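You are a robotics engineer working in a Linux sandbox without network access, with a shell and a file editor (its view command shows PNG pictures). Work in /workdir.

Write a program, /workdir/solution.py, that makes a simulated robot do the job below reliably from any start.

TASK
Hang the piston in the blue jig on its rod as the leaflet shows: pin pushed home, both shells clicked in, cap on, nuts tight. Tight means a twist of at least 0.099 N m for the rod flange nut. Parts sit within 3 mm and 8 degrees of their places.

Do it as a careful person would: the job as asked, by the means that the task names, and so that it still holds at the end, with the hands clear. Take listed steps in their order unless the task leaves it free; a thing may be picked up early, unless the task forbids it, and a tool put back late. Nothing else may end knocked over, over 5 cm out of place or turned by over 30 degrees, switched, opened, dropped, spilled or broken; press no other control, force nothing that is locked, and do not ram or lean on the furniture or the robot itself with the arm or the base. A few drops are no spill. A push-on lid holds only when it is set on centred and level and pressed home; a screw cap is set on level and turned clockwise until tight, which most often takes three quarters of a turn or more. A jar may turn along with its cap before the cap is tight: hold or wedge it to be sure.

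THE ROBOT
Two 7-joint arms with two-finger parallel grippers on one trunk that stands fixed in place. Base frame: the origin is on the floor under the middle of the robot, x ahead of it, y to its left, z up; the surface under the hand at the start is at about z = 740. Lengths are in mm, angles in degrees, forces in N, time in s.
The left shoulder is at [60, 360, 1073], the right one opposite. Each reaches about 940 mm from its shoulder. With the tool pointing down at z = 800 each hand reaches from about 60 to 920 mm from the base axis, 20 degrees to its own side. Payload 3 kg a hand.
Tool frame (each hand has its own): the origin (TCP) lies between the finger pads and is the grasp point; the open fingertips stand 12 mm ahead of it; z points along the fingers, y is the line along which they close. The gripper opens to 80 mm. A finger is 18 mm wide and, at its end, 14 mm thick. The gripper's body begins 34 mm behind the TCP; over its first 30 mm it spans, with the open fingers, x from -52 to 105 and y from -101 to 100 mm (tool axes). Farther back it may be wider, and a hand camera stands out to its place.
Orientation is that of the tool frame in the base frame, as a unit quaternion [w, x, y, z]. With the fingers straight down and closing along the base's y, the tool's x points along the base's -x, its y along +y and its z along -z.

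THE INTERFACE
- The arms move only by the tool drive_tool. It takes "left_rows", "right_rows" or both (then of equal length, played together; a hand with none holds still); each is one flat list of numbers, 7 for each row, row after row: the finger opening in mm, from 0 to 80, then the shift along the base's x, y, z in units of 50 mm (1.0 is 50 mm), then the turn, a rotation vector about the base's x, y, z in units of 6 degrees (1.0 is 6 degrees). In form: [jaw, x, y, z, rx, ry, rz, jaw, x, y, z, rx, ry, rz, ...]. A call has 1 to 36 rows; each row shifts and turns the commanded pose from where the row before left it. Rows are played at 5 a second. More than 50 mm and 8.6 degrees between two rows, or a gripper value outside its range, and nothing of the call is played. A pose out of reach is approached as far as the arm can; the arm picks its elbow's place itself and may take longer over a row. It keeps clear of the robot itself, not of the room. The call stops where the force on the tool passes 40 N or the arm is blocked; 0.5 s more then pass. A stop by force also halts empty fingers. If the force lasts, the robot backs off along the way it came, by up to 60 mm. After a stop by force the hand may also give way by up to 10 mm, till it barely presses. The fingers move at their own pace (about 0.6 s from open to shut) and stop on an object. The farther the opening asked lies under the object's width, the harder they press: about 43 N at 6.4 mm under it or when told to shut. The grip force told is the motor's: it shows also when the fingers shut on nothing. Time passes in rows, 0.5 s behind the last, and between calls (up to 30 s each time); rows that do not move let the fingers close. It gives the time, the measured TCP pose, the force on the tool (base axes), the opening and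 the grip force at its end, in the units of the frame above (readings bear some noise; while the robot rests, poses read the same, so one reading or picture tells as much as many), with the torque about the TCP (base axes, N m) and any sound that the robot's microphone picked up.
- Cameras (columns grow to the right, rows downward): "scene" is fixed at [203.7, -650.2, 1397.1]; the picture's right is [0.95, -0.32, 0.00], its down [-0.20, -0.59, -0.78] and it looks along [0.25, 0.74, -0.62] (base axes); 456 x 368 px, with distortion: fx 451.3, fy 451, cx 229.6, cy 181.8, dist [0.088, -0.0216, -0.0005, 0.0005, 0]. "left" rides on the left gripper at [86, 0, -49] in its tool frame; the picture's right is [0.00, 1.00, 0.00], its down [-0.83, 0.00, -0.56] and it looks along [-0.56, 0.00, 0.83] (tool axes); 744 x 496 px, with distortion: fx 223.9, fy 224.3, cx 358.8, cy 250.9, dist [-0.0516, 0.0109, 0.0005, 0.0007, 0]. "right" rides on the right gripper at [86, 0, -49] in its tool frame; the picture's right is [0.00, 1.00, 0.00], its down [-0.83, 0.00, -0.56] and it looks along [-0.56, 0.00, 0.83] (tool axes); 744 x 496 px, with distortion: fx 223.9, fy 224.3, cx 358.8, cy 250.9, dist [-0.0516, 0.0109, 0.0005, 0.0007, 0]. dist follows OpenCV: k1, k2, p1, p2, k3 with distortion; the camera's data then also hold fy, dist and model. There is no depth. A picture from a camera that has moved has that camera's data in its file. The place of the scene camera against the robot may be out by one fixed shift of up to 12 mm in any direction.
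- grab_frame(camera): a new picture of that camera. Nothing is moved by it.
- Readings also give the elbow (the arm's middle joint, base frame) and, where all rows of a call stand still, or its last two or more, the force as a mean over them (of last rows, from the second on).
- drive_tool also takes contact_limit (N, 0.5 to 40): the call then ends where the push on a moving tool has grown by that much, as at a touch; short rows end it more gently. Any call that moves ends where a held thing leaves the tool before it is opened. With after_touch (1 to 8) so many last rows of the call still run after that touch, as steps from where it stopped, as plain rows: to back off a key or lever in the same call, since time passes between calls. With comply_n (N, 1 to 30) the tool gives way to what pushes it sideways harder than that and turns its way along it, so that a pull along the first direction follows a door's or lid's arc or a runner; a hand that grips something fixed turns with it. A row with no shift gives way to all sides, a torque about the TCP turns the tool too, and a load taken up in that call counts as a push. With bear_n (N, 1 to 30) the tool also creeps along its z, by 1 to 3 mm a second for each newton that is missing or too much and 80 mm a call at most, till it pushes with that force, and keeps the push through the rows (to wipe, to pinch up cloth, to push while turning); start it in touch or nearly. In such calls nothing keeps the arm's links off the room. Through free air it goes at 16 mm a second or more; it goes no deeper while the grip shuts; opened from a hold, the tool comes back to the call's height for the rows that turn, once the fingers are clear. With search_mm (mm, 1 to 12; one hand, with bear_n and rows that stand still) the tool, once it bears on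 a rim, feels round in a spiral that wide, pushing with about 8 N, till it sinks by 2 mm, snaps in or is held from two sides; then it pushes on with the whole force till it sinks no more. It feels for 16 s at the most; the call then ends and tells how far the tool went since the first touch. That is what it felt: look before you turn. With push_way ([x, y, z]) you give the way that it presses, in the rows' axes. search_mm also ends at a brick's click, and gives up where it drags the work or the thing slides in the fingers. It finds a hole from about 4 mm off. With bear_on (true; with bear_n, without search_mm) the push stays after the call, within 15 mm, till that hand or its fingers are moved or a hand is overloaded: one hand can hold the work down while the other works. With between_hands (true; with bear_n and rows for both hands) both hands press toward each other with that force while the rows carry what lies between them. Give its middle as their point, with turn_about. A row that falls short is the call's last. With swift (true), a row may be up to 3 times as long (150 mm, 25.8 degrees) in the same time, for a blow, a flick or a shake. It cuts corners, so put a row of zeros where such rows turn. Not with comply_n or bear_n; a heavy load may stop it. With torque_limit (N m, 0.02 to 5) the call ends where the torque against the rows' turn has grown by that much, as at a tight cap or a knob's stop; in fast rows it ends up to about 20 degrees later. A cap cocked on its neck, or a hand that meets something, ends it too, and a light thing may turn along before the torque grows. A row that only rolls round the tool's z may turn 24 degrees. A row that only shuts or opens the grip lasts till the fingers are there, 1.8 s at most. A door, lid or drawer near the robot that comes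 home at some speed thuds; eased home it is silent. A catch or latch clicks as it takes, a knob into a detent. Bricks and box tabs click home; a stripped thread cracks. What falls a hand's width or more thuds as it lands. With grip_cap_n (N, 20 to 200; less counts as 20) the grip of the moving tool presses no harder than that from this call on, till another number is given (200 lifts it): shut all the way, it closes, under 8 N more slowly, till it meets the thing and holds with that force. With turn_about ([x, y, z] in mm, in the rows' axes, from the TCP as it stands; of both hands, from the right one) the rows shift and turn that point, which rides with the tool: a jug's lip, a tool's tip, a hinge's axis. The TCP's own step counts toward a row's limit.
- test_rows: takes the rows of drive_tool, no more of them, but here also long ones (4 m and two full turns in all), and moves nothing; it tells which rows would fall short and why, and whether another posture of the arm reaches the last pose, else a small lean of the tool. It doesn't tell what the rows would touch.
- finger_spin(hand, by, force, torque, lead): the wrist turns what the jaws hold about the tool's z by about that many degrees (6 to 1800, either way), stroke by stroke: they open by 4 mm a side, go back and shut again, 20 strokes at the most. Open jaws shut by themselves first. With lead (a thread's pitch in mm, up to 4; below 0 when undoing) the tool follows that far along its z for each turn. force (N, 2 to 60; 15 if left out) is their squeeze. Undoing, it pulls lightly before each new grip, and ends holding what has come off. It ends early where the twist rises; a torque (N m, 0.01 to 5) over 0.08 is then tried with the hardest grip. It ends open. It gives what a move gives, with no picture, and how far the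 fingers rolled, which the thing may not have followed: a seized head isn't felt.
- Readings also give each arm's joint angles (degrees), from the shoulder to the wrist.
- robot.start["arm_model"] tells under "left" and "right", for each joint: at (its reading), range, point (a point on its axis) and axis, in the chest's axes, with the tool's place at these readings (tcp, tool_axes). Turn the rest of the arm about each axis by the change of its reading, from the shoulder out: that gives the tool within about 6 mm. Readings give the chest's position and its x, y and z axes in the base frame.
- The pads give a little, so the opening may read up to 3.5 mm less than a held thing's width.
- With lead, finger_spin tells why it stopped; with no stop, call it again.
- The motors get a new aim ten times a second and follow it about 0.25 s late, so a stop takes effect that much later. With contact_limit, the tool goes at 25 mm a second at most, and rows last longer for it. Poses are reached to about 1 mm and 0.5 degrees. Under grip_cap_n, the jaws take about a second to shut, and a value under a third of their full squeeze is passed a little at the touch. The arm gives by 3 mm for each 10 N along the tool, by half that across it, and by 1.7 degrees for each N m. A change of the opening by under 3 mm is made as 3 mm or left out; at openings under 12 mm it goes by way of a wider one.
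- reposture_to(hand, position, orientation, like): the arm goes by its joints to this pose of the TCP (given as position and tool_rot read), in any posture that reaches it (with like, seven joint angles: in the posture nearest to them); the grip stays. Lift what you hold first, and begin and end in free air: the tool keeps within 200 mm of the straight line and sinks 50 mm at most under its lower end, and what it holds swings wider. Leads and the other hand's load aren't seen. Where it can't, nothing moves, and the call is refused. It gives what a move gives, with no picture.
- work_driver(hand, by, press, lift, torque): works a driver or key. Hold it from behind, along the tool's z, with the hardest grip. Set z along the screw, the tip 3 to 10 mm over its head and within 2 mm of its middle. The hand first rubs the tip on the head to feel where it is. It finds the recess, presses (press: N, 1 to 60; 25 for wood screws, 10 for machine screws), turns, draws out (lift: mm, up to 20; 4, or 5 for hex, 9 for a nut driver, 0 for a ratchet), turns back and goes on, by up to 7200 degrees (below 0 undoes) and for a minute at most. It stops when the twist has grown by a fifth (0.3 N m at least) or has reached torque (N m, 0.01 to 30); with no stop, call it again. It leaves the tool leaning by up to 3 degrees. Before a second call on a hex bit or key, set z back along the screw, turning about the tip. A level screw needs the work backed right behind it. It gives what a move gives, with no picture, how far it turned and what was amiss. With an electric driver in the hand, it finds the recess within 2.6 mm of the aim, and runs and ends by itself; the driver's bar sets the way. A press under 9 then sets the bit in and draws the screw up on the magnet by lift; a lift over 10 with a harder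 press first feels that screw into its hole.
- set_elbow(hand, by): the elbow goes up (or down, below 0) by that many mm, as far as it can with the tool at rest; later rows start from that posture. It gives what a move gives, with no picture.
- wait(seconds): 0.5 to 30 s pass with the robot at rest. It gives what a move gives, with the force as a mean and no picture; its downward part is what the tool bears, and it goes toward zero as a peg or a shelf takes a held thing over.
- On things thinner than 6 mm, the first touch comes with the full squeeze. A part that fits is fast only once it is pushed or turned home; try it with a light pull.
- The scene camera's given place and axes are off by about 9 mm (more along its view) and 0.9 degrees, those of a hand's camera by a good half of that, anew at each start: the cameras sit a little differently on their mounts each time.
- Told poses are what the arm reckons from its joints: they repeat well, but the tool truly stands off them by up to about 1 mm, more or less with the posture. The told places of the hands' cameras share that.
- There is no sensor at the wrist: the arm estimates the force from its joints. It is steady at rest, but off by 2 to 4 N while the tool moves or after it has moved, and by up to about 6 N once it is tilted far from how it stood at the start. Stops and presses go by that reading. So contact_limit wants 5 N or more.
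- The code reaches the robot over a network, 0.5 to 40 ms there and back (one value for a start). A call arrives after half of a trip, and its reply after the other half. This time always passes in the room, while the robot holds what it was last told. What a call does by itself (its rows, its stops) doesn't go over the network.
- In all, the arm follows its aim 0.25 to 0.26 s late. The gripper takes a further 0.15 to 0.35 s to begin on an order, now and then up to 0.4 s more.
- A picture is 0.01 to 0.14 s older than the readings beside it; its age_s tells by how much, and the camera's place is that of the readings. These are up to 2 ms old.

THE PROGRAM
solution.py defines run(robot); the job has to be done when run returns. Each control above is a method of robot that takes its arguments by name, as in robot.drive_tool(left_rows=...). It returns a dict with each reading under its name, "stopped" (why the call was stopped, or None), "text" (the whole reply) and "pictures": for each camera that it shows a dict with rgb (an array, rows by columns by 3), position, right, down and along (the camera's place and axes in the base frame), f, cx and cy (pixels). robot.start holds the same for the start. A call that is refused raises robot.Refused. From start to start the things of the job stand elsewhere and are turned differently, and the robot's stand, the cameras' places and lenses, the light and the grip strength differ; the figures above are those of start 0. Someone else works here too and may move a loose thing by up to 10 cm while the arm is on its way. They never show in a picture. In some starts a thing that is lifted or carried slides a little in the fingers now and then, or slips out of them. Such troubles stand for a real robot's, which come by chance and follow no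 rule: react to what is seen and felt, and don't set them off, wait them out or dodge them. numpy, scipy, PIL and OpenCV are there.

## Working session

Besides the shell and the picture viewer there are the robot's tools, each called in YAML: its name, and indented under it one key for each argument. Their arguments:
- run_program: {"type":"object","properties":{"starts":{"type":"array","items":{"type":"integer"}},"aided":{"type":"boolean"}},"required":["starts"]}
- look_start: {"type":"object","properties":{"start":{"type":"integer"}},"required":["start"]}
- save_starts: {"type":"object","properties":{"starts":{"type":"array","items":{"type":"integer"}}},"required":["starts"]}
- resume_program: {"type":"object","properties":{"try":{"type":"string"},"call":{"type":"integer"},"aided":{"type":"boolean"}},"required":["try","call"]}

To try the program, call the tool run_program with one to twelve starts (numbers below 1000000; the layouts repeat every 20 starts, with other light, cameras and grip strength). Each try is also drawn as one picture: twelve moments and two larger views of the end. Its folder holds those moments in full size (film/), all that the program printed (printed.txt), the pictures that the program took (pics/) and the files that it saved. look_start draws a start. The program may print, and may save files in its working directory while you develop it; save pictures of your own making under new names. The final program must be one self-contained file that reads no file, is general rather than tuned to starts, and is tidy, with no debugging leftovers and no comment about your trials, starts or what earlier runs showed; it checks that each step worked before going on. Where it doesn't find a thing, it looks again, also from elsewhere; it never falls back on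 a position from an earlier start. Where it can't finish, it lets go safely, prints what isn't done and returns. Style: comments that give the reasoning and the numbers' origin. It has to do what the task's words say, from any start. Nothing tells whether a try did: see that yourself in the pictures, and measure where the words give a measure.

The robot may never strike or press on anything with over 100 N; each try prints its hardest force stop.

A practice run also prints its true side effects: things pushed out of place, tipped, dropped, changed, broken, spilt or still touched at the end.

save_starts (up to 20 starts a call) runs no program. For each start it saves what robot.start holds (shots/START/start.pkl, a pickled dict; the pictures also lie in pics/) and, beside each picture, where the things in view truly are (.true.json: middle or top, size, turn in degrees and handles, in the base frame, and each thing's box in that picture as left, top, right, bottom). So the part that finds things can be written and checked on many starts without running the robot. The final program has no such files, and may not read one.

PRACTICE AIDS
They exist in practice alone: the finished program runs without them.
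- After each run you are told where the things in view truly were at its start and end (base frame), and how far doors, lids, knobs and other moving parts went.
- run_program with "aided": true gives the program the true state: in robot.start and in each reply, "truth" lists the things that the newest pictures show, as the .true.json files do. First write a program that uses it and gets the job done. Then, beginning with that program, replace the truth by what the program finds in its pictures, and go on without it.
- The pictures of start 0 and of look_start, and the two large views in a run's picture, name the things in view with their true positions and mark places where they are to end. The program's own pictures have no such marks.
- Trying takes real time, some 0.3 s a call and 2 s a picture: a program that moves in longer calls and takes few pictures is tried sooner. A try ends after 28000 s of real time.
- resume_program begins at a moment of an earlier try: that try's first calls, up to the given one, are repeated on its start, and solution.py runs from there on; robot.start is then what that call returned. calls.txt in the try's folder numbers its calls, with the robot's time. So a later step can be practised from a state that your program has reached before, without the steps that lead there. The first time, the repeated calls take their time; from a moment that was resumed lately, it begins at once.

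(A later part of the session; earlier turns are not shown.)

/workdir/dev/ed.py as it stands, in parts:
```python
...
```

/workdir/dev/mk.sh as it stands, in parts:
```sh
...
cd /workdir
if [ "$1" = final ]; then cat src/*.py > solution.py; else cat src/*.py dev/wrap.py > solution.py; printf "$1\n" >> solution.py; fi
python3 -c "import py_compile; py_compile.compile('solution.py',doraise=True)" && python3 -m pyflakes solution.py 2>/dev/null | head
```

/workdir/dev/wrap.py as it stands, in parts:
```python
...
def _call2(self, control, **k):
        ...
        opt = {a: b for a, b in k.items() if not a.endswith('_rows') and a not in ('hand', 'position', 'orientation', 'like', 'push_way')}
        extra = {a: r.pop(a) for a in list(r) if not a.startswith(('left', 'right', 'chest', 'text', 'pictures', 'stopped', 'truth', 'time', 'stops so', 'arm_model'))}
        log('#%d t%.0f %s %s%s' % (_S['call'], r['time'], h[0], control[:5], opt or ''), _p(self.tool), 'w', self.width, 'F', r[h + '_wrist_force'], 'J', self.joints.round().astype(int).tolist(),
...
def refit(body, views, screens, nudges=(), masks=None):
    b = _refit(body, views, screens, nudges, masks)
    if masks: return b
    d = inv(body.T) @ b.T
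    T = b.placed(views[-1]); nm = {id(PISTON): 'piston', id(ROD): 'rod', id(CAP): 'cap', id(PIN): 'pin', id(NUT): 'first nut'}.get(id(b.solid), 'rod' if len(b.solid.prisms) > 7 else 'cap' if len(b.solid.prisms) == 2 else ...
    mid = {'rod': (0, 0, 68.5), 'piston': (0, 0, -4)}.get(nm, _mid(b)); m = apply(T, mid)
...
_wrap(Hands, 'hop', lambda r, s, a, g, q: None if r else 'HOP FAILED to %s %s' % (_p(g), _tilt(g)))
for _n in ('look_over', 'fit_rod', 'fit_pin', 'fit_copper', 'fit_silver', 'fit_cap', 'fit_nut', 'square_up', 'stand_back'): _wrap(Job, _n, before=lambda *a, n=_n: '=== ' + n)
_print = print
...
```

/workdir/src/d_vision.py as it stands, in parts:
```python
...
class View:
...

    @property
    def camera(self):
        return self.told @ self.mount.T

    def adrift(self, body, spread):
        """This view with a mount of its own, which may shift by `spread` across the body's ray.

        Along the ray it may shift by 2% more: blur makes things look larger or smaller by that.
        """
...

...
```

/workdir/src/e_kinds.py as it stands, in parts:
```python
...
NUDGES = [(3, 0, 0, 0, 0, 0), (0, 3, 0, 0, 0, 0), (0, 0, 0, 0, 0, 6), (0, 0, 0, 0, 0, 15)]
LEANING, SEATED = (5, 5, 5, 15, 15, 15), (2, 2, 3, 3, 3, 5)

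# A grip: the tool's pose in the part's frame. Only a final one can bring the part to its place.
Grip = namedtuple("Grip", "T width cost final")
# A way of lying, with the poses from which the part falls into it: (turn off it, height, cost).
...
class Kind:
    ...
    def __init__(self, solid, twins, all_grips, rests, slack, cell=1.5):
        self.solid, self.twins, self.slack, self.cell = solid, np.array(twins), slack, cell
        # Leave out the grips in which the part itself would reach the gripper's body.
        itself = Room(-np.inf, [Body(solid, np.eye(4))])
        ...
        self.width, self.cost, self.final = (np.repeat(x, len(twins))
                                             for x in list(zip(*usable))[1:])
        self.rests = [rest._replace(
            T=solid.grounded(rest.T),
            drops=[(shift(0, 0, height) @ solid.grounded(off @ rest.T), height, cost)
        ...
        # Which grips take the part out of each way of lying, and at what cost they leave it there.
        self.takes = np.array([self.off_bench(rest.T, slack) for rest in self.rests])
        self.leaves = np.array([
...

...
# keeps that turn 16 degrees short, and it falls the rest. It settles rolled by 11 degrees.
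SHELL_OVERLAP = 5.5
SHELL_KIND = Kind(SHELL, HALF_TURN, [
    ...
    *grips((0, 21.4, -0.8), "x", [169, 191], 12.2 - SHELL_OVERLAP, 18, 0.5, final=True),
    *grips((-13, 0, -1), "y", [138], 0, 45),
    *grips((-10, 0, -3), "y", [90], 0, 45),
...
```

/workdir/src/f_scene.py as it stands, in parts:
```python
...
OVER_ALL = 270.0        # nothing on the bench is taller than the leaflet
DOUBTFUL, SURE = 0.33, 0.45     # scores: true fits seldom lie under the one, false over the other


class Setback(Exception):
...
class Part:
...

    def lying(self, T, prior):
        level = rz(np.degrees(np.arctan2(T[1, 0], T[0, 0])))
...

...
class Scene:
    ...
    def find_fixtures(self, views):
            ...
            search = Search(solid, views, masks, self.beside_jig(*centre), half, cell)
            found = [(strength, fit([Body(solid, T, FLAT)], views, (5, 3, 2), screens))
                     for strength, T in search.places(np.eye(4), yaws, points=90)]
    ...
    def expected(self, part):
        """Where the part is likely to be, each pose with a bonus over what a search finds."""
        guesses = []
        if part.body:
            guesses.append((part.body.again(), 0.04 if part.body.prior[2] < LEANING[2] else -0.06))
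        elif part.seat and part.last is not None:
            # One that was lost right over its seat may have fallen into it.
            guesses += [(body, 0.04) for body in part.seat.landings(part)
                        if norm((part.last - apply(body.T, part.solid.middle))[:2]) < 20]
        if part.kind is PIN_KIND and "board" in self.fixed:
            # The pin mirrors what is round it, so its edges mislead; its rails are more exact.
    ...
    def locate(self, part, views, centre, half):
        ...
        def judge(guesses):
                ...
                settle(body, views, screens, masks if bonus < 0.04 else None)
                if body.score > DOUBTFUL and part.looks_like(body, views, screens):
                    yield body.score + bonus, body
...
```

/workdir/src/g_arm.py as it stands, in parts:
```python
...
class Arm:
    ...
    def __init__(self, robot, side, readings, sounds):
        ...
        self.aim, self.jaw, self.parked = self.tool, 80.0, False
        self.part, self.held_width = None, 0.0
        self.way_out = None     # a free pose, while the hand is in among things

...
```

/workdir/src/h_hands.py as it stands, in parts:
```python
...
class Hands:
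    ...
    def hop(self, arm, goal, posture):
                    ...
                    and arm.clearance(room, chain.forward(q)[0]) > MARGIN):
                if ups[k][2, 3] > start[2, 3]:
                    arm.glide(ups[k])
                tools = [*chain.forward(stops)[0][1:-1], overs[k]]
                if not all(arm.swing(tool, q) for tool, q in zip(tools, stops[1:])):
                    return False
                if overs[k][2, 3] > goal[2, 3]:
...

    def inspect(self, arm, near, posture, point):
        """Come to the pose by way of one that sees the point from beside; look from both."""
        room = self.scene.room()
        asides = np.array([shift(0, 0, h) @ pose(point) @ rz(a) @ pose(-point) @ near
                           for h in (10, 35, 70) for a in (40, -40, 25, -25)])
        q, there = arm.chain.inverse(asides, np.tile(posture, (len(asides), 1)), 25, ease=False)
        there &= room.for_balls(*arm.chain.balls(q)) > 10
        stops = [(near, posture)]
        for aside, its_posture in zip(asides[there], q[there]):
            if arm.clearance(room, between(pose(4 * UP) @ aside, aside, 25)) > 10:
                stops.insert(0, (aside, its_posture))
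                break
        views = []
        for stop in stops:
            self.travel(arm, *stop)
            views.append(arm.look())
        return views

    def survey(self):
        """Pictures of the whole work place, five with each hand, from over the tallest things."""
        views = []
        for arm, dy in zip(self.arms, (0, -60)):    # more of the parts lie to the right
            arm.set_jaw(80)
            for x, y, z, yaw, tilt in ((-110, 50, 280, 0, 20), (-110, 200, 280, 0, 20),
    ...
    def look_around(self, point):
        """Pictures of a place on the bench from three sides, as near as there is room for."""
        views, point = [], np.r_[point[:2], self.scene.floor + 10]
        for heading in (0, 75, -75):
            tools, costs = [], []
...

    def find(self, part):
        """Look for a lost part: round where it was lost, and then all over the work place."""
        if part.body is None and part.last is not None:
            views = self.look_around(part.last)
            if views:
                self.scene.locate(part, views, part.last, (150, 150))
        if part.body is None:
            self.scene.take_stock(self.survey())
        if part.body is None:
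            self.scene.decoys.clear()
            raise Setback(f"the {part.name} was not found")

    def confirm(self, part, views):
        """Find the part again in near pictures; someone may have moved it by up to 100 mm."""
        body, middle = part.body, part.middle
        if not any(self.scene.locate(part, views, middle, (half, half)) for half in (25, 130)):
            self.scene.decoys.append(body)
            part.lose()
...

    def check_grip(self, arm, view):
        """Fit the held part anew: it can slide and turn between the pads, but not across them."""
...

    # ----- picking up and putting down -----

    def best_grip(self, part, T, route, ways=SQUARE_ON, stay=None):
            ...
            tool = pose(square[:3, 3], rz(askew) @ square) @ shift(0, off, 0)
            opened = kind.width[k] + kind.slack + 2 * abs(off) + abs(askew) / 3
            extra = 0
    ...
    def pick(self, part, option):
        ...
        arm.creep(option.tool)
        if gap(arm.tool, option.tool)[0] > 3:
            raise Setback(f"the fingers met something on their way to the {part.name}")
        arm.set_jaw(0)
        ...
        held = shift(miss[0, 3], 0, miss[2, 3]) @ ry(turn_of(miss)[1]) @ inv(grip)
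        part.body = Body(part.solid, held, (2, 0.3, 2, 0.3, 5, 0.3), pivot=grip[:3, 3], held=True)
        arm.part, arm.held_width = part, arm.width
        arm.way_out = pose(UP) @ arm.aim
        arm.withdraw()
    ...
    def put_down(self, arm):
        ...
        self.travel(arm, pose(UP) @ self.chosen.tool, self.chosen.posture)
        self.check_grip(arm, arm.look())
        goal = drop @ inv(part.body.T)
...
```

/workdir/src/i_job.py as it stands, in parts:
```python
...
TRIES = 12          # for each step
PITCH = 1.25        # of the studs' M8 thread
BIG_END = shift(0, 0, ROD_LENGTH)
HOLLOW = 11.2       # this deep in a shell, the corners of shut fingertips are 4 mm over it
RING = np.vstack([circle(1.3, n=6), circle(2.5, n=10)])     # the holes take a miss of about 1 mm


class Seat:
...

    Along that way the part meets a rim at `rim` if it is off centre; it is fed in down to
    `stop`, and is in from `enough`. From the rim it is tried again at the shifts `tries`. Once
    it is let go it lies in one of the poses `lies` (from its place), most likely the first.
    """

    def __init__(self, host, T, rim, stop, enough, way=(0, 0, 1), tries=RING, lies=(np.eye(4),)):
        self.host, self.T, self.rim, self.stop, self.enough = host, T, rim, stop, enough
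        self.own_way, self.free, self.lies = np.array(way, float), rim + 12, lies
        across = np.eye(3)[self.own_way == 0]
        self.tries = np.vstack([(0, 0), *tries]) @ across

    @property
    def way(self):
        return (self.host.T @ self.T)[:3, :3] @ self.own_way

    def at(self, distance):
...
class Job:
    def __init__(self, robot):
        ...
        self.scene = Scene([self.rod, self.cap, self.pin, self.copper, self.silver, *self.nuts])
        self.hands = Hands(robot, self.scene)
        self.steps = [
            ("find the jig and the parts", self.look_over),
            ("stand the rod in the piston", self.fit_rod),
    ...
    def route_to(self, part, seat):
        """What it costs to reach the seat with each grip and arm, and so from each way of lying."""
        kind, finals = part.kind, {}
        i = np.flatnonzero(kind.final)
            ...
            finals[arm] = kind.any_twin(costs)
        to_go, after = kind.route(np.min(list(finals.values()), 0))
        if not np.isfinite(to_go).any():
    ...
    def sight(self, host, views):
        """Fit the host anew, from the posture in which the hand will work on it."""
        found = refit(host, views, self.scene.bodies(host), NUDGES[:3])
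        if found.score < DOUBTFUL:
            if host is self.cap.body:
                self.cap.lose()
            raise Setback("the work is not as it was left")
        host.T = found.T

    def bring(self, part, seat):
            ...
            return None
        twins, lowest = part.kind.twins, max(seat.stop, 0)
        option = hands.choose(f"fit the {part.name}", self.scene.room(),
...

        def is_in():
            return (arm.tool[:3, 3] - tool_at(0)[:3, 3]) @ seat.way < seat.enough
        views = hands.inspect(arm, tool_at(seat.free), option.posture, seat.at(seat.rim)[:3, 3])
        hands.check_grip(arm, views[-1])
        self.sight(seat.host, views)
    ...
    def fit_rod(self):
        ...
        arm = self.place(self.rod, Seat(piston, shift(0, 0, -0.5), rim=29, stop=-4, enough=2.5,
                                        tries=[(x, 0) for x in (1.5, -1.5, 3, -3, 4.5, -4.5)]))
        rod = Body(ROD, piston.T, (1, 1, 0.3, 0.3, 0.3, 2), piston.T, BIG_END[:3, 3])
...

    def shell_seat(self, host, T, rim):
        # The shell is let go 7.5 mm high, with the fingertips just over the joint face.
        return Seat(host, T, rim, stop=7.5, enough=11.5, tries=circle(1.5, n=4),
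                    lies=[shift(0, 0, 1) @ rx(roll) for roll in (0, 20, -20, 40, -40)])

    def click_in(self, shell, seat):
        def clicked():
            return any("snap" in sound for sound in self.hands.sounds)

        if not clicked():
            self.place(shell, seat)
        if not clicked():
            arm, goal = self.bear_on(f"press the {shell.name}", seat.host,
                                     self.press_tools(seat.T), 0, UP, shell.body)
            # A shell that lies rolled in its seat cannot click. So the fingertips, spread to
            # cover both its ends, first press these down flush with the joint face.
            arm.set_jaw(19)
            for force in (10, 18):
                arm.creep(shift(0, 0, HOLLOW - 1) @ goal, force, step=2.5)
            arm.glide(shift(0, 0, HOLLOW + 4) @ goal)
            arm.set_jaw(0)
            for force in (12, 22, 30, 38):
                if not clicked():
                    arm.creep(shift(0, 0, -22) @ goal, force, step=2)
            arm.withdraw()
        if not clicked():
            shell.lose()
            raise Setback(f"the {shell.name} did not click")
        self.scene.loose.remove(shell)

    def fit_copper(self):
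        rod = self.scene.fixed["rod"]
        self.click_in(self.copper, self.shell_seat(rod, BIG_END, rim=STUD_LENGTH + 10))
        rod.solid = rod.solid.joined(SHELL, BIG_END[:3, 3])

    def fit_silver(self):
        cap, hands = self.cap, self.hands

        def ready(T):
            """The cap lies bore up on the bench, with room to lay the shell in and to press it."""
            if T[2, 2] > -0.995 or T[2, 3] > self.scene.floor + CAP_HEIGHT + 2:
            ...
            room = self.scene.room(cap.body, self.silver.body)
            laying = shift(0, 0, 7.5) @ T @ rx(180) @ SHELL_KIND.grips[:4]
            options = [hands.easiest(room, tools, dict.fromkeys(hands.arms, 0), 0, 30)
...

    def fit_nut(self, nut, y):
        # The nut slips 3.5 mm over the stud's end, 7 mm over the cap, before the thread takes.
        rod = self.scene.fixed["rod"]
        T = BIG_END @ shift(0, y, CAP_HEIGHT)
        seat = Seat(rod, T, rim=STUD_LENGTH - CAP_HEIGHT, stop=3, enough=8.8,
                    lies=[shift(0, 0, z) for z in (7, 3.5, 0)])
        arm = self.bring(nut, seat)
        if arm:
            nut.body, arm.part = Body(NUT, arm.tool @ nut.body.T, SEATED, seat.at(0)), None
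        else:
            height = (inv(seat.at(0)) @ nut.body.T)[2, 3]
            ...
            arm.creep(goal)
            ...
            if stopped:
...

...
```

```bash
cd /workdir && python3 - <<'E'
exec(open('/workdir/dev/ed.py').read())
rep('e','''        self.solid, self.twins, self.slack, self.cell = solid, np.array(twins), slack, cell
''','''        self.solid, self.twins, self.cell = solid, np.array(twins), cell
''')
rep('e','''                                             for x in list(zip(*usable))[1:])
''','''                                             for x in list(zip(*usable))[1:])
        self.slack = np.maximum(slack, 22 - self.width)     # a shell's thin wall is curved
''')
rep('e','self.off_bench(rest.T, slack) for rest','self.off_bench(rest.T, self.slack) for rest')
rep('h','kind.width[k] + kind.slack + 2','kind.width[k] + kind.slack[k] + 2')
between_('e','SHELL_OVERLAP = 5.5','    *grips((-13, 0, -1)','''# It is laid in rolled by 28 degrees, so that it rests in the bore while the fingertips, 5.5 mm
# down its end, are still over the joint face. Let go any higher, it would bounce out of line.
SHELL_ROLL = 28.0
SHELL_KIND = Kind(SHELL, HALF_TURN, [
    *grips((0, 21.4, -0.8), "x", [180 + SHELL_ROLL], 6.7, 18, final=True),
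    *grips((0, 21.4, -0.8), "x", [197, 219], 6.7, 18, 0.5, final=True),
    *grips((0, 21.4, -0.8), "x", [180], 6.7, 18, 1, final=True),
''')
# --- scene
rep('f','found = [(strength, fit([Body(solid, T, FLAT)], views','found = [(strength, fit([Body(solid, T, STANDING)], views')
rep('f','''SURE = 0.33, 0.45     # scores: true fits seldom lie under the one, false over the other
''','''SURE = 0.33, 0.45     # scores: true fits seldom lie under the one, false over the other
STANDING = (4, 4, 0.01, 0.01, 0.01, 10)     # how far a fit may move a fixture
''')
between_('f','''        guesses = []
        if part.body:''','        if part.kind is PIN_KIND','''        guesses = []
        if part.body:
            # In shadow a part may show too few edges for a fit, so a sure one is not given up soon.
            flat, sure = part.body.prior[2] < LEANING[2], part.body.score > SURE
            guesses.append((part.body.again(), (0.04 if flat else -0.06) + 0.08 * sure))
        elif part.lost_over_seat:
            guesses += [(body, 0.04) for body in part.seat.landings(part)]
''')
rep('f','if body.score > DOUBTFUL and part.looks_like','if body.score + bonus / 2 > DOUBTFUL and part.looks_like')
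rep('f','''    def lying(self, T, prior):''','''    @property
    def lost_over_seat(self):
        """Then it may have fallen into its place, or part of the way."""
        return (self.body is None and self.last is not None and self.seat is not None and any(
            norm((self.last - apply(body.T, self.solid.middle))[:2]) < 20
            for body in self.seat.landings(self)))

    def lying(self, T, prior):''')
# --- arm
rep('g','''        self.part, self.held_width = None, 0.0
''','''        self.part, self.grip, self.held_width = None, None, 0.0
''')
# --- hands
rep('h','''                if ups[k][2, 3] > start[2, 3]:
                    arm.glide(ups[k])
''','''                if ups[k][2, 3] > start[2, 3]:
                    arm.glide(ups[k])
                    if np.abs(arm.joints - q_ups[k]).max() > 15:    # it picked another elbow
                        return self.hop(arm, goal, posture)
''')
between_('h','    def inspect(self','    def survey(','''    def inspect(self, arm, near, posture, point):
        """Come to the pose by way of two that see the point from beside and from straight above.

        Returns the pictures from these poses, as far as there is room for them.
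        """
        room, stops = self.scene.room(), []
        camera = near @ inv(arm.tool_in_camera)
        sides = [pose(point) @ rz(a) @ pose(-point) for a in (40, -40, 25, -25)]
        overs = [pose((point - camera[:3, 3]) * (share, share, 0)) for share in (1, 0.7)]
        slanted = angle(camera[:3, 3] - point, UP) > 25 and angle(camera[:3, 2], -UP) < 42
        for moves in [sides] + [overs] * (slanted and not arm.part):
            tools = np.array([shift(0, 0, h) @ move @ near for h in (10, 35, 70) for move in moves])
            q, there = arm.chain.inverse(tools, np.tile(posture, (len(tools), 1)), 25, ease=False)
            there &= room.for_balls(*arm.chain.balls(q)) > 10
            stops += islice((stop for stop in zip(tools[there], q[there]) if arm.clearance(
                room, between(pose(4 * UP) @ stop[0], stop[0], 25)) > 10), 1)
        views = []
        for stop in (*stops, (near, posture)):
            self.travel(arm, *stop)
            views.append(arm.look())
        return views

''')
rep('h','''        """Pictures of a place on the bench from three sides, as near as there is room for."""
        views, point = [], np.r_[point[:2], self.scene.floor + 10]
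''','''        """Pictures of a place from three sides, as near as there is room for."""
        views = []
''')
between_('h','    def find(self, part):','    def confirm(','''    def find(self, part):
        """Look for a lost part: in its seat, where it was lost, and all over the work place."""
        if part.body is None and part.last is not None:
            heights = [part.seat.at(0)[2, 3]] if part.lost_over_seat else []
            for z in (*heights, self.scene.floor + 10):
                views = self.look_around(np.r_[part.last[:2], z])
                if views and self.scene.locate(part, views, part.last, (150, 150)):
                    return
        if part.body is None:
            self.scene.take_stock(self.survey())
        if part.lost_over_seat and part.seat.hides:
            part.body = part.seat.landings(part)[0]
        if part.body is None:
            self.scene.decoys.clear()
            raise Setback(f"the {part.name} was not found")

''')
between_('h','    def check_grip(','    # ----- picking up','''    def check_grip(self, arm, views):
        """Fit the held part anew. Only a clearly better fit shows that it slid between the pads."""
        body, screens = arm.part.body, self.scene.bodies(arm.part.body)
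        loose = Body(body.solid, body.T, SLID, pivot=body.pivot, held=True)
        slides = [(x, 0, z, 0, 0, 0) for r in (3.5, 7) for x, z in arc(r, 0, 135, 4)]
        slid = refit(loose, views, screens, [*slides, (0, 0, 0, 0, 10, 0), (0, 0, 0, 0, 20, 0)])
        stayed = refit(body, views, screens)
        if slid.score > max(stayed.score + 0.15, SURE):
            arm.part.body = slid
        elif stayed.score > DOUBTFUL:
            arm.part.body = stayed

''')
rep('h','''        part.body = Body(part.solid, held, (2, 0.3, 2, 0.3, 5, 0.3), pivot=grip[:3, 3], held=True)
        arm.part, arm.held_width = part, arm.width
''','''        # How high and how level it lay is known better than where it lay along the pads.
        level = ry(np.degrees(np.arctan2(arm.tool[2, 0], arm.tool[2, 2])))
        prior = HELD if part.body.prior[2] < 1 else SLID
        part.body = Body(part.solid, held, prior, level, grip[:3, 3], held=True)
        arm.part, arm.grip, arm.held_width = part, grip, arm.width
''')
rep('h','''        if gap(arm.tool, option.tool)[0] > 3:
''','''        part.body.score = 0.0       # should this grip fail, the part has to be found afresh
        if gap(arm.tool, option.tool)[0] > 3:
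''')
rep('h','self.check_grip(arm, arm.look())','self.check_grip(arm, [arm.look()])')
rep('e','''LEANING, SEATED = (5, 5, 5, 15, 15, 15), (2, 2, 3, 3, 3, 5)
''','''LEANING, SEATED = (5, 5, 5, 15, 15, 15), (2, 2, 3, 3, 3, 5)
# The same for a part between the pads, as it was gripped and after it has slid.
HELD, SLID = (2, 0.3, 0.7, 0.3, 1.5, 0.3), (2, 0.3, 2, 0.3, 5, 0.3)
''')
# --- job
rep('i','''RING = np.vstack([circle(1.3, n=6), circle(2.5, n=10)])     # the holes take a miss of about 1 mm
''','''# The holes take a miss of about 0.6 mm. They are felt for on a golden spiral, out to 3.2 mm.
SPIRAL = np.vstack([arc(0.5 * np.sqrt(k), 137.5 * k, 0, 1) for k in range(1, 42)])
''')
between_('i','    Along that way the part meets','    @property\n    def way','''    Along that way the part meets a rim at `rim` if it is off centre; it is fed in down to
    `stop`, and is in from `enough`. From the rim it is tried again at the shifts `tries`. It goes
    in turned by one of `turns`. Once it is let go it lies in one of the poses `lies` (from its
    place), most likely the first. In a seat that `hides` it, it is hard to see but can be felt.
    """

    def __init__(self, host, T, rim, stop, enough, way=(0, 0, 1), tries=SPIRAL,
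                 turns=(np.eye(4),), lies=(np.eye(4),), hides=False):
        self.host, self.T, self.rim, self.stop, self.enough = host, T, rim, stop, enough
        self.own_way, self.free = np.array(way, float), rim + 12
        self.turns, self.lies, self.hides = np.array(turns), lies, hides
        across = np.eye(3)[self.own_way == 0]
        self.tries = np.vstack([(0, 0), *tries]) @ across

''')
between_('i','''        kind, finals = part.kind, {}''','''        to_go, after = kind.route(np.min''','''        kind, finals, lowest = part.kind, {}, max(seat.stop, 0)
        i = np.flatnonzero(kind.final)
        tools = np.vstack(seat.at(lowest) @ seat.turns[:, None] @ kind.grips[i])
        width = np.tile(kind.width[i], len(seat.turns))
        efforts = self.hands.efforts(self.hands.arms, self.scene.room(part.body), tools, width,
                                     width + LET_GO, seat.way * (seat.free - lowest))
        for arm, (effort, _) in efforts.items():
            costs = np.full(len(kind.grips), np.inf)
            costs[i] = effort.reshape(-1, len(i)).min(0)
            finals[arm] = kind.any_twin(costs)
''')
between_('i','''        twins, lowest = part.kind.twins''','''        def is_in''','''        turns, lowest = np.vstack(seat.turns[:, None] @ part.kind.twins), max(seat.stop, 0)
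        option = hands.choose(f"fit the {part.name}", self.scene.room(),
                              seat.at(lowest) @ turns @ arm.grip, {arm: 0}, arm.width,
                              arm.width + LET_GO, seat.way * (seat.free - lowest))

        def tool_at(distance):
            return seat.at(distance) @ turns[option.index] @ inv(part.body.T)

''')
rep('i','hands.check_grip(arm, views[-1])','hands.check_grip(arm, views)')
rep('i','''        found = refit(host, views, self.scene.bodies(host), NUDGES[:3])
        if found.score < DOUBTFUL:
            if host is self.cap.body:
                self.cap.lose()
            raise Setback("the work is not as it was left")
        host.T = found.T
''','''        loose = host is self.cap.body
        found = refit(host, views, self.scene.bodies(host), NUDGES[:3] * loose)
        if found.score > DOUBTFUL:
            host.T = found.T
        elif loose:
            self.cap.lose()
            raise Setback("the cap is not where it was left")
''')
rep('i','''tries=[(x, 0) for x in (1.5, -1.5, 3, -3, 4.5, -4.5)]))''','''tries=[(0.6 * k * s, 0) for k in range(1, 8)
                                               for s in (1, -1)]))''')
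between_('i','    def shell_seat(','    def fit_copper(','''    def shell_seat(self, host, T, rim):
        lies = [shift(x, 0, 1) @ rx(roll) for x in (0, 4, -4) for roll in (0, 20, -20, 40, -40)]
        return Seat(host, T, rim, stop=-2, enough=3.5, tries=circle(1.5, n=4),
                    turns=[rx(SHELL_ROLL), rx(-SHELL_ROLL)], lies=lies, hides=True)

    def clicked(self):
        return any("snap" in sound for sound in self.hands.sounds)

    def press(self, shell, seat):
        arm, goal = self.bear_on(f"press the {shell.name}", seat.host, self.press_tools(seat.T),
                                 0, UP, shell.body)
        # A shell that lies rolled in its seat cannot click. So the fingertips, spread to cover
        # both its ends, first press these down flush with the joint face.
        arm.set_jaw(19)
        for force in (10, 18):
            arm.creep(shift(0, 0, HOLLOW - 1) @ goal, force, step=2.5)
        arm.glide(shift(0, 0, HOLLOW + 4) @ goal)
        arm.set_jaw(0)
        for force in (12, 22, 30, 38):
            if not self.clicked():
                arm.creep(shift(0, 0, -22) @ goal, force, step=2)
        arm.withdraw()

    def line_up(self, shell, seat):
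        """Shut the pads on the faces of the bore, which pushes back a shell that stands out."""
        tools = [seat.T @ twin @ grip.T for twin in HALF_TURN
                 for grip in grips((0, 17, 0), "x", [180, 210, 225, 240], 3, 22)]
        arm, goal = self.bear_on(f"line the {shell.name} up", seat.host, tools, 46, UP, shell.body)
        if not arm.creep(goal):
            arm.set_jaw(0)
            arm.set_jaw(34)
        arm.withdraw()

    def click_in(self, shell, seat):
        if not self.clicked():
            self.place(shell, seat)
        for move in (self.press, self.line_up, self.press):
            if not self.clicked():
                move(shell, seat)
        if not self.clicked():
            shell.lose()
            raise Setback(f"the {shell.name} did not click")
        self.scene.loose.remove(shell)

''')
rep('i','laying = shift(0, 0, 7.5) @ T @ rx(180) @ SHELL_KIND.grips[:4]','''laying = np.array([T @ rx(180) @ twin @ rx(SHELL_ROLL) @ grip for twin in HALF_TURN
                               for grip in SHELL_KIND.grips[:4:2]])''')
between_('i','    def fit_nut(','    def square_up(','''    def fit_nut(self, nut, y):
        rod = self.scene.fixed["rod"]
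        T = BIG_END @ shift(0, y, CAP_HEIGHT)
        seat = Seat(rod, T, rim=STUD_LENGTH - CAP_HEIGHT, stop=3, enough=8.8,
                    lies=[shift(0, 0, z) for z in (THREAD, THREAD / 2, 0)], hides=True)
        tools = T @ NUT_KIND.grips[NUT_KIND.final]

        def height():
            """The tool's height over its last place: 1 mm more, to keep the tips off the cap."""
            return shift(0, 0, max(THREAD - self.rolled[nut] * PITCH / 360, 1))

        arm = self.bring(nut, seat)
        if arm:
            self.rolled[nut], nut.body, arm.part = 0.0, seat.landings(nut)[0], None
        else:
            arm, goal = self.bear_on("turn the nut", rod, height() @ tools, 24, UP / 2, nut.body)
            arm.creep(goal)
        # The tool does not follow the thread well by itself, so it is set lower between turns.
        for _ in range(8):
            stopped = arm.call("finger_spin", hand=arm.side, by=600, torque=TORQUE, lead=PITCH)
            self.rolled[nut] += arm.readings.pop("fingers rolled", 0)
            arm.aim, arm.jaw = arm.tool, arm.width
            gone = arm.width < 18       # the jaws end 8 mm wider than what they held
            if stopped or gone:
                break
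            arm.creep(shift(0, 0, (rod.T @ height() @ tools[0] - arm.aim)[2, 3]) @ arm.aim)
        arm.set_jaw(24)
        arm.way_out = pose(UP) @ arm.aim
        arm.withdraw()
        if gone or not stopped:
            nut.lose()
        # A twist that rises before four fifths of the thread are run down is not the seat's.
        if gone or "torque asked for" not in stopped or self.rolled[nut] < 0.8 * THREAD / PITCH * 360:
            raise Setback(f"the {nut.name} is not tight ({stopped[:80]})")
        self.scene.loose.remove(nut)
        rod.solid = rod.solid.joined(NUT, T[:3, 3])

''')
rep('i','''PITCH = 1.25        # of the studs' M8 thread
''','''PITCH = 1.25        # of the studs' M8 thread
THREAD = 7.0        # a nut slips over the stud's end till it is this far over the cap
TORQUE = 0.125      # N m: a quarter over the 0.099 asked for, as the wrist's reading is rough
''')
rep('i','''        self.hands = Hands(robot, self.scene)
''','''        self.hands = Hands(robot, self.scene)
        self.rolled = dict.fromkeys(self.nuts, 0.0)     # how far each nut has been turned
''')
# dev wrap: do not pop readings that the program uses
rep('dev/wrap.py',"extra = {a: r.pop(a) for a in list(r)","extra = {a: (r[a] if a == 'fingers rolled' else r.pop(a)) for a in list(r)")
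rep('dev/wrap.py',"    if masks: return b\n","    if masks: return b\n    if b.held and len(nudges): log('slid? %.2f' % b.score, (apply(b.T, b.pivot) - apply(body.T, body.pivot)).round(1).tolist(), turn_of(b.T @ inv(body.T))[1].round()); return b\n")
rep('dev/wrap.py',"'square_up', 'stand_back')","'square_up', 'stand_back', 'line_up')")
E
grep -n "SHELL_OVERLAP\|RING\b" src/*.py; dev/mk.sh TRIES=6; cat dev/m2.sh; sed -n 1,200p dev/mock.py | cut -c1-200 | head -70
```

```text
#!/bin/bash
# m2.sh LISTA LISTB [seed] [slip]
cd /workdir; export OMP_NUM_THREADS=1
python3 dev/mock.py "$1" ${3:-1} ${4:-0} > /tmp/m0.txt 2>&1 &
python3 dev/mock.py "$2" ${3:-1} ${4:-0} > /tmp/m1.txt 2>&1; wait
cat /tmp/m0.txt /tmp/m1.txt | sed 's/Setback: //g; s/there is //g; s/| 1x Not done.*/FAILED/' | cut -c1-${W:-200}
# mock.py STARTS [seed] [slip prob]: planning only, perfect vision, kinematic robot
import sys,os
src=open('/workdir/dev/common.py').read(); exec(src)
import io,contextlib,traceback
st0=pickle.load(open('/workdir/shots/0/start.pkl','rb'))
rng=np.random.default_rng(int(sys.argv[2]) if len(sys.argv)>2 else 0); SLIP=float(sys.argv[3]) if len(sys.argv)>3 else 0
V=int(os.environ.get('V',0)); L=[]; S={}
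def log(*a):
    L.append(' '.join(str(x) for x in a))
    if V: print(L[-1],file=sys.stderr)
def tl(T): return '%s t%.0f y%.0f'%(T[:3,3].round().astype(int).tolist(),angle(T[:3,2],(0,0,-1)),np.degrees(np.arctan2(-T[1,0],-T[0,0])))
class Rob:
    Refused=KeyError
    def __init__(s): s.start=dict(st0)
def setarm(a,T,q,w=None):
    x,y,z,ww=Rotation.from_matrix(T[:3,:3]).as_quat(); r=a.readings; h=a.side
    r[h+'_position']=T[:3,3].tolist(); r[h+'_tool_rot']=[ww,x,y,z]; r[h+'_joint angles']=q
    if w is not None: r[h+'_width']=w
def call(a,control,**k):
    S['calls']+=1; T=a.tool; q=a.joints; stop=''
    if control=='reposture_to':
        w,*v=k['orientation']; T=pose(k['position'],Rotation.from_quat([*v,w]).as_matrix()); q,ok=a.chain.inverse(T[None],np.array([k['like']]),20,ease=False); q=q[0]
        if not ok[0]: log('REPOSTURE unreachable',tl(T)); return 'refused'
        setarm(a,T,q)
    elif control=='finger_spin':
        setarm(a,shift(0,0,-3)@T,q,20); return 'the torque asked for'
    else:
        rows=np.reshape(k[a.side+'_rows'],(-1,7)); d=rows[:,1:4].sum(0)*50; w=rows[:,4:].sum(0)*6
        G=pose(T[:3,3]+d,turn(w)@T[:3,:3])
        if norm(d)+norm(w)>0:
            for P in between(T,G,40,10):
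                q,ok=a.chain.inverse(P[None],q[None],10); q=q[0]
            if not ok[0]: log('SHORT',a.side,tl(G),q.round()); G=a.chain.forward(q[None])[0][0]
            S['worst']=max(S['worst'],a.chain.strain(q[None])[0][0])
        jaw=rows[0,0]; setarm(a,G,q,max(jaw,S['grip']) if jaw==0 else jaw)
        if jaw>0 and S.get('shut'): S['grip']=0
        S['shut']=jaw==0
        if S.get('touch') and 'contact_limit' in k and abs(d[2]+8)<.1: stop='as much as was asked'; setarm(a,shift(0,0,5)@G,q)
        if k.get('contact_limit',0)>20: a.sounds.append('snap')
        if a.part and 'contact_limit' not in k and d[2]>30 and rng.random()<SLIP:
            part,a.part,a.aim=a.part,None,a.tool; part.lose(a.tool); setarm(a,G,q,0); S['grip']=0; raise Setback('slip '+part.name)
    return stop
Arm.call=call
Arm.look=lambda a:None
_pick=Hands.pick
def pick(h,p,o):
    S['grip']=p.kind.width[o.index]; S['shut']=0; S['picks'].append(p.name[0]+o.arm.side[0]+'*'*int(o.opened>p.kind.width[o.index]+p.kind.slack+1)); log('PICK',p.name,o.arm.side,'grip',o.index//len(p.
Hands.pick=pick
_drag=Hands.drag
def drag(h,p,r):
    S['drag']=p.body.T; m=p.middle; S['picks'].append('DRAG'); S['touch']=1
    try: _drag(h,p,r)
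    finally: S['touch']=0
    log('WHY dragged',p.name,(p.last-m).round(),h.chosen.arm.side,tl(h.chosen.tool),'%.1f'%h.chosen.cost)
Hands.drag=drag
_ch=Hands.choose
def choose(h,p,*a): o=_ch(h,p,*a); log('CHOSE',p,o.arm.side,o.index,'cost %.1f'%o.cost,tl(o.tool),o.posture.round()); return o
Hands.choose=choose
_bg=Hands.best_grip
def bg(h,p,T,r,*a):
    o=_bg(h,p,T,r,*a)
    if V and T is p.body.T:
        log(' best',p.name,(p.middle-h.scene.beside_jig(0,0)).round(),o and '%s %d %.1f %s'%(o.arm.side,o.index,o.cost,tl(o.tool)))
    if not o and T is p.body.T and not S.get('why'):
        S['why']=1
        k=p.kind; tools=T@k.grips; room=h.scene.room(p.body); op=k.width+k.slack; hh=hand_height(tools,op)-740
        i=np.flatnonzero((hh>=.8)&np.isfinite(np.minimum(r.after,np.min(list(r.finals.values()),0))))
        cl=room.for_hand(tools[i],k.width[i],op[i]); log('WHY',p.name,(p.middle-h.scene.beside_jig(0,0)).round(),'yaw',turn_of(T).round(),len(i))
        names={id(b):n for n,b in h.scene.fixed.items()}; names.update({id(q.body):q.name for q in h.scene.loose})
        for j in i[np.argsort(-cl)[:0]]:
```

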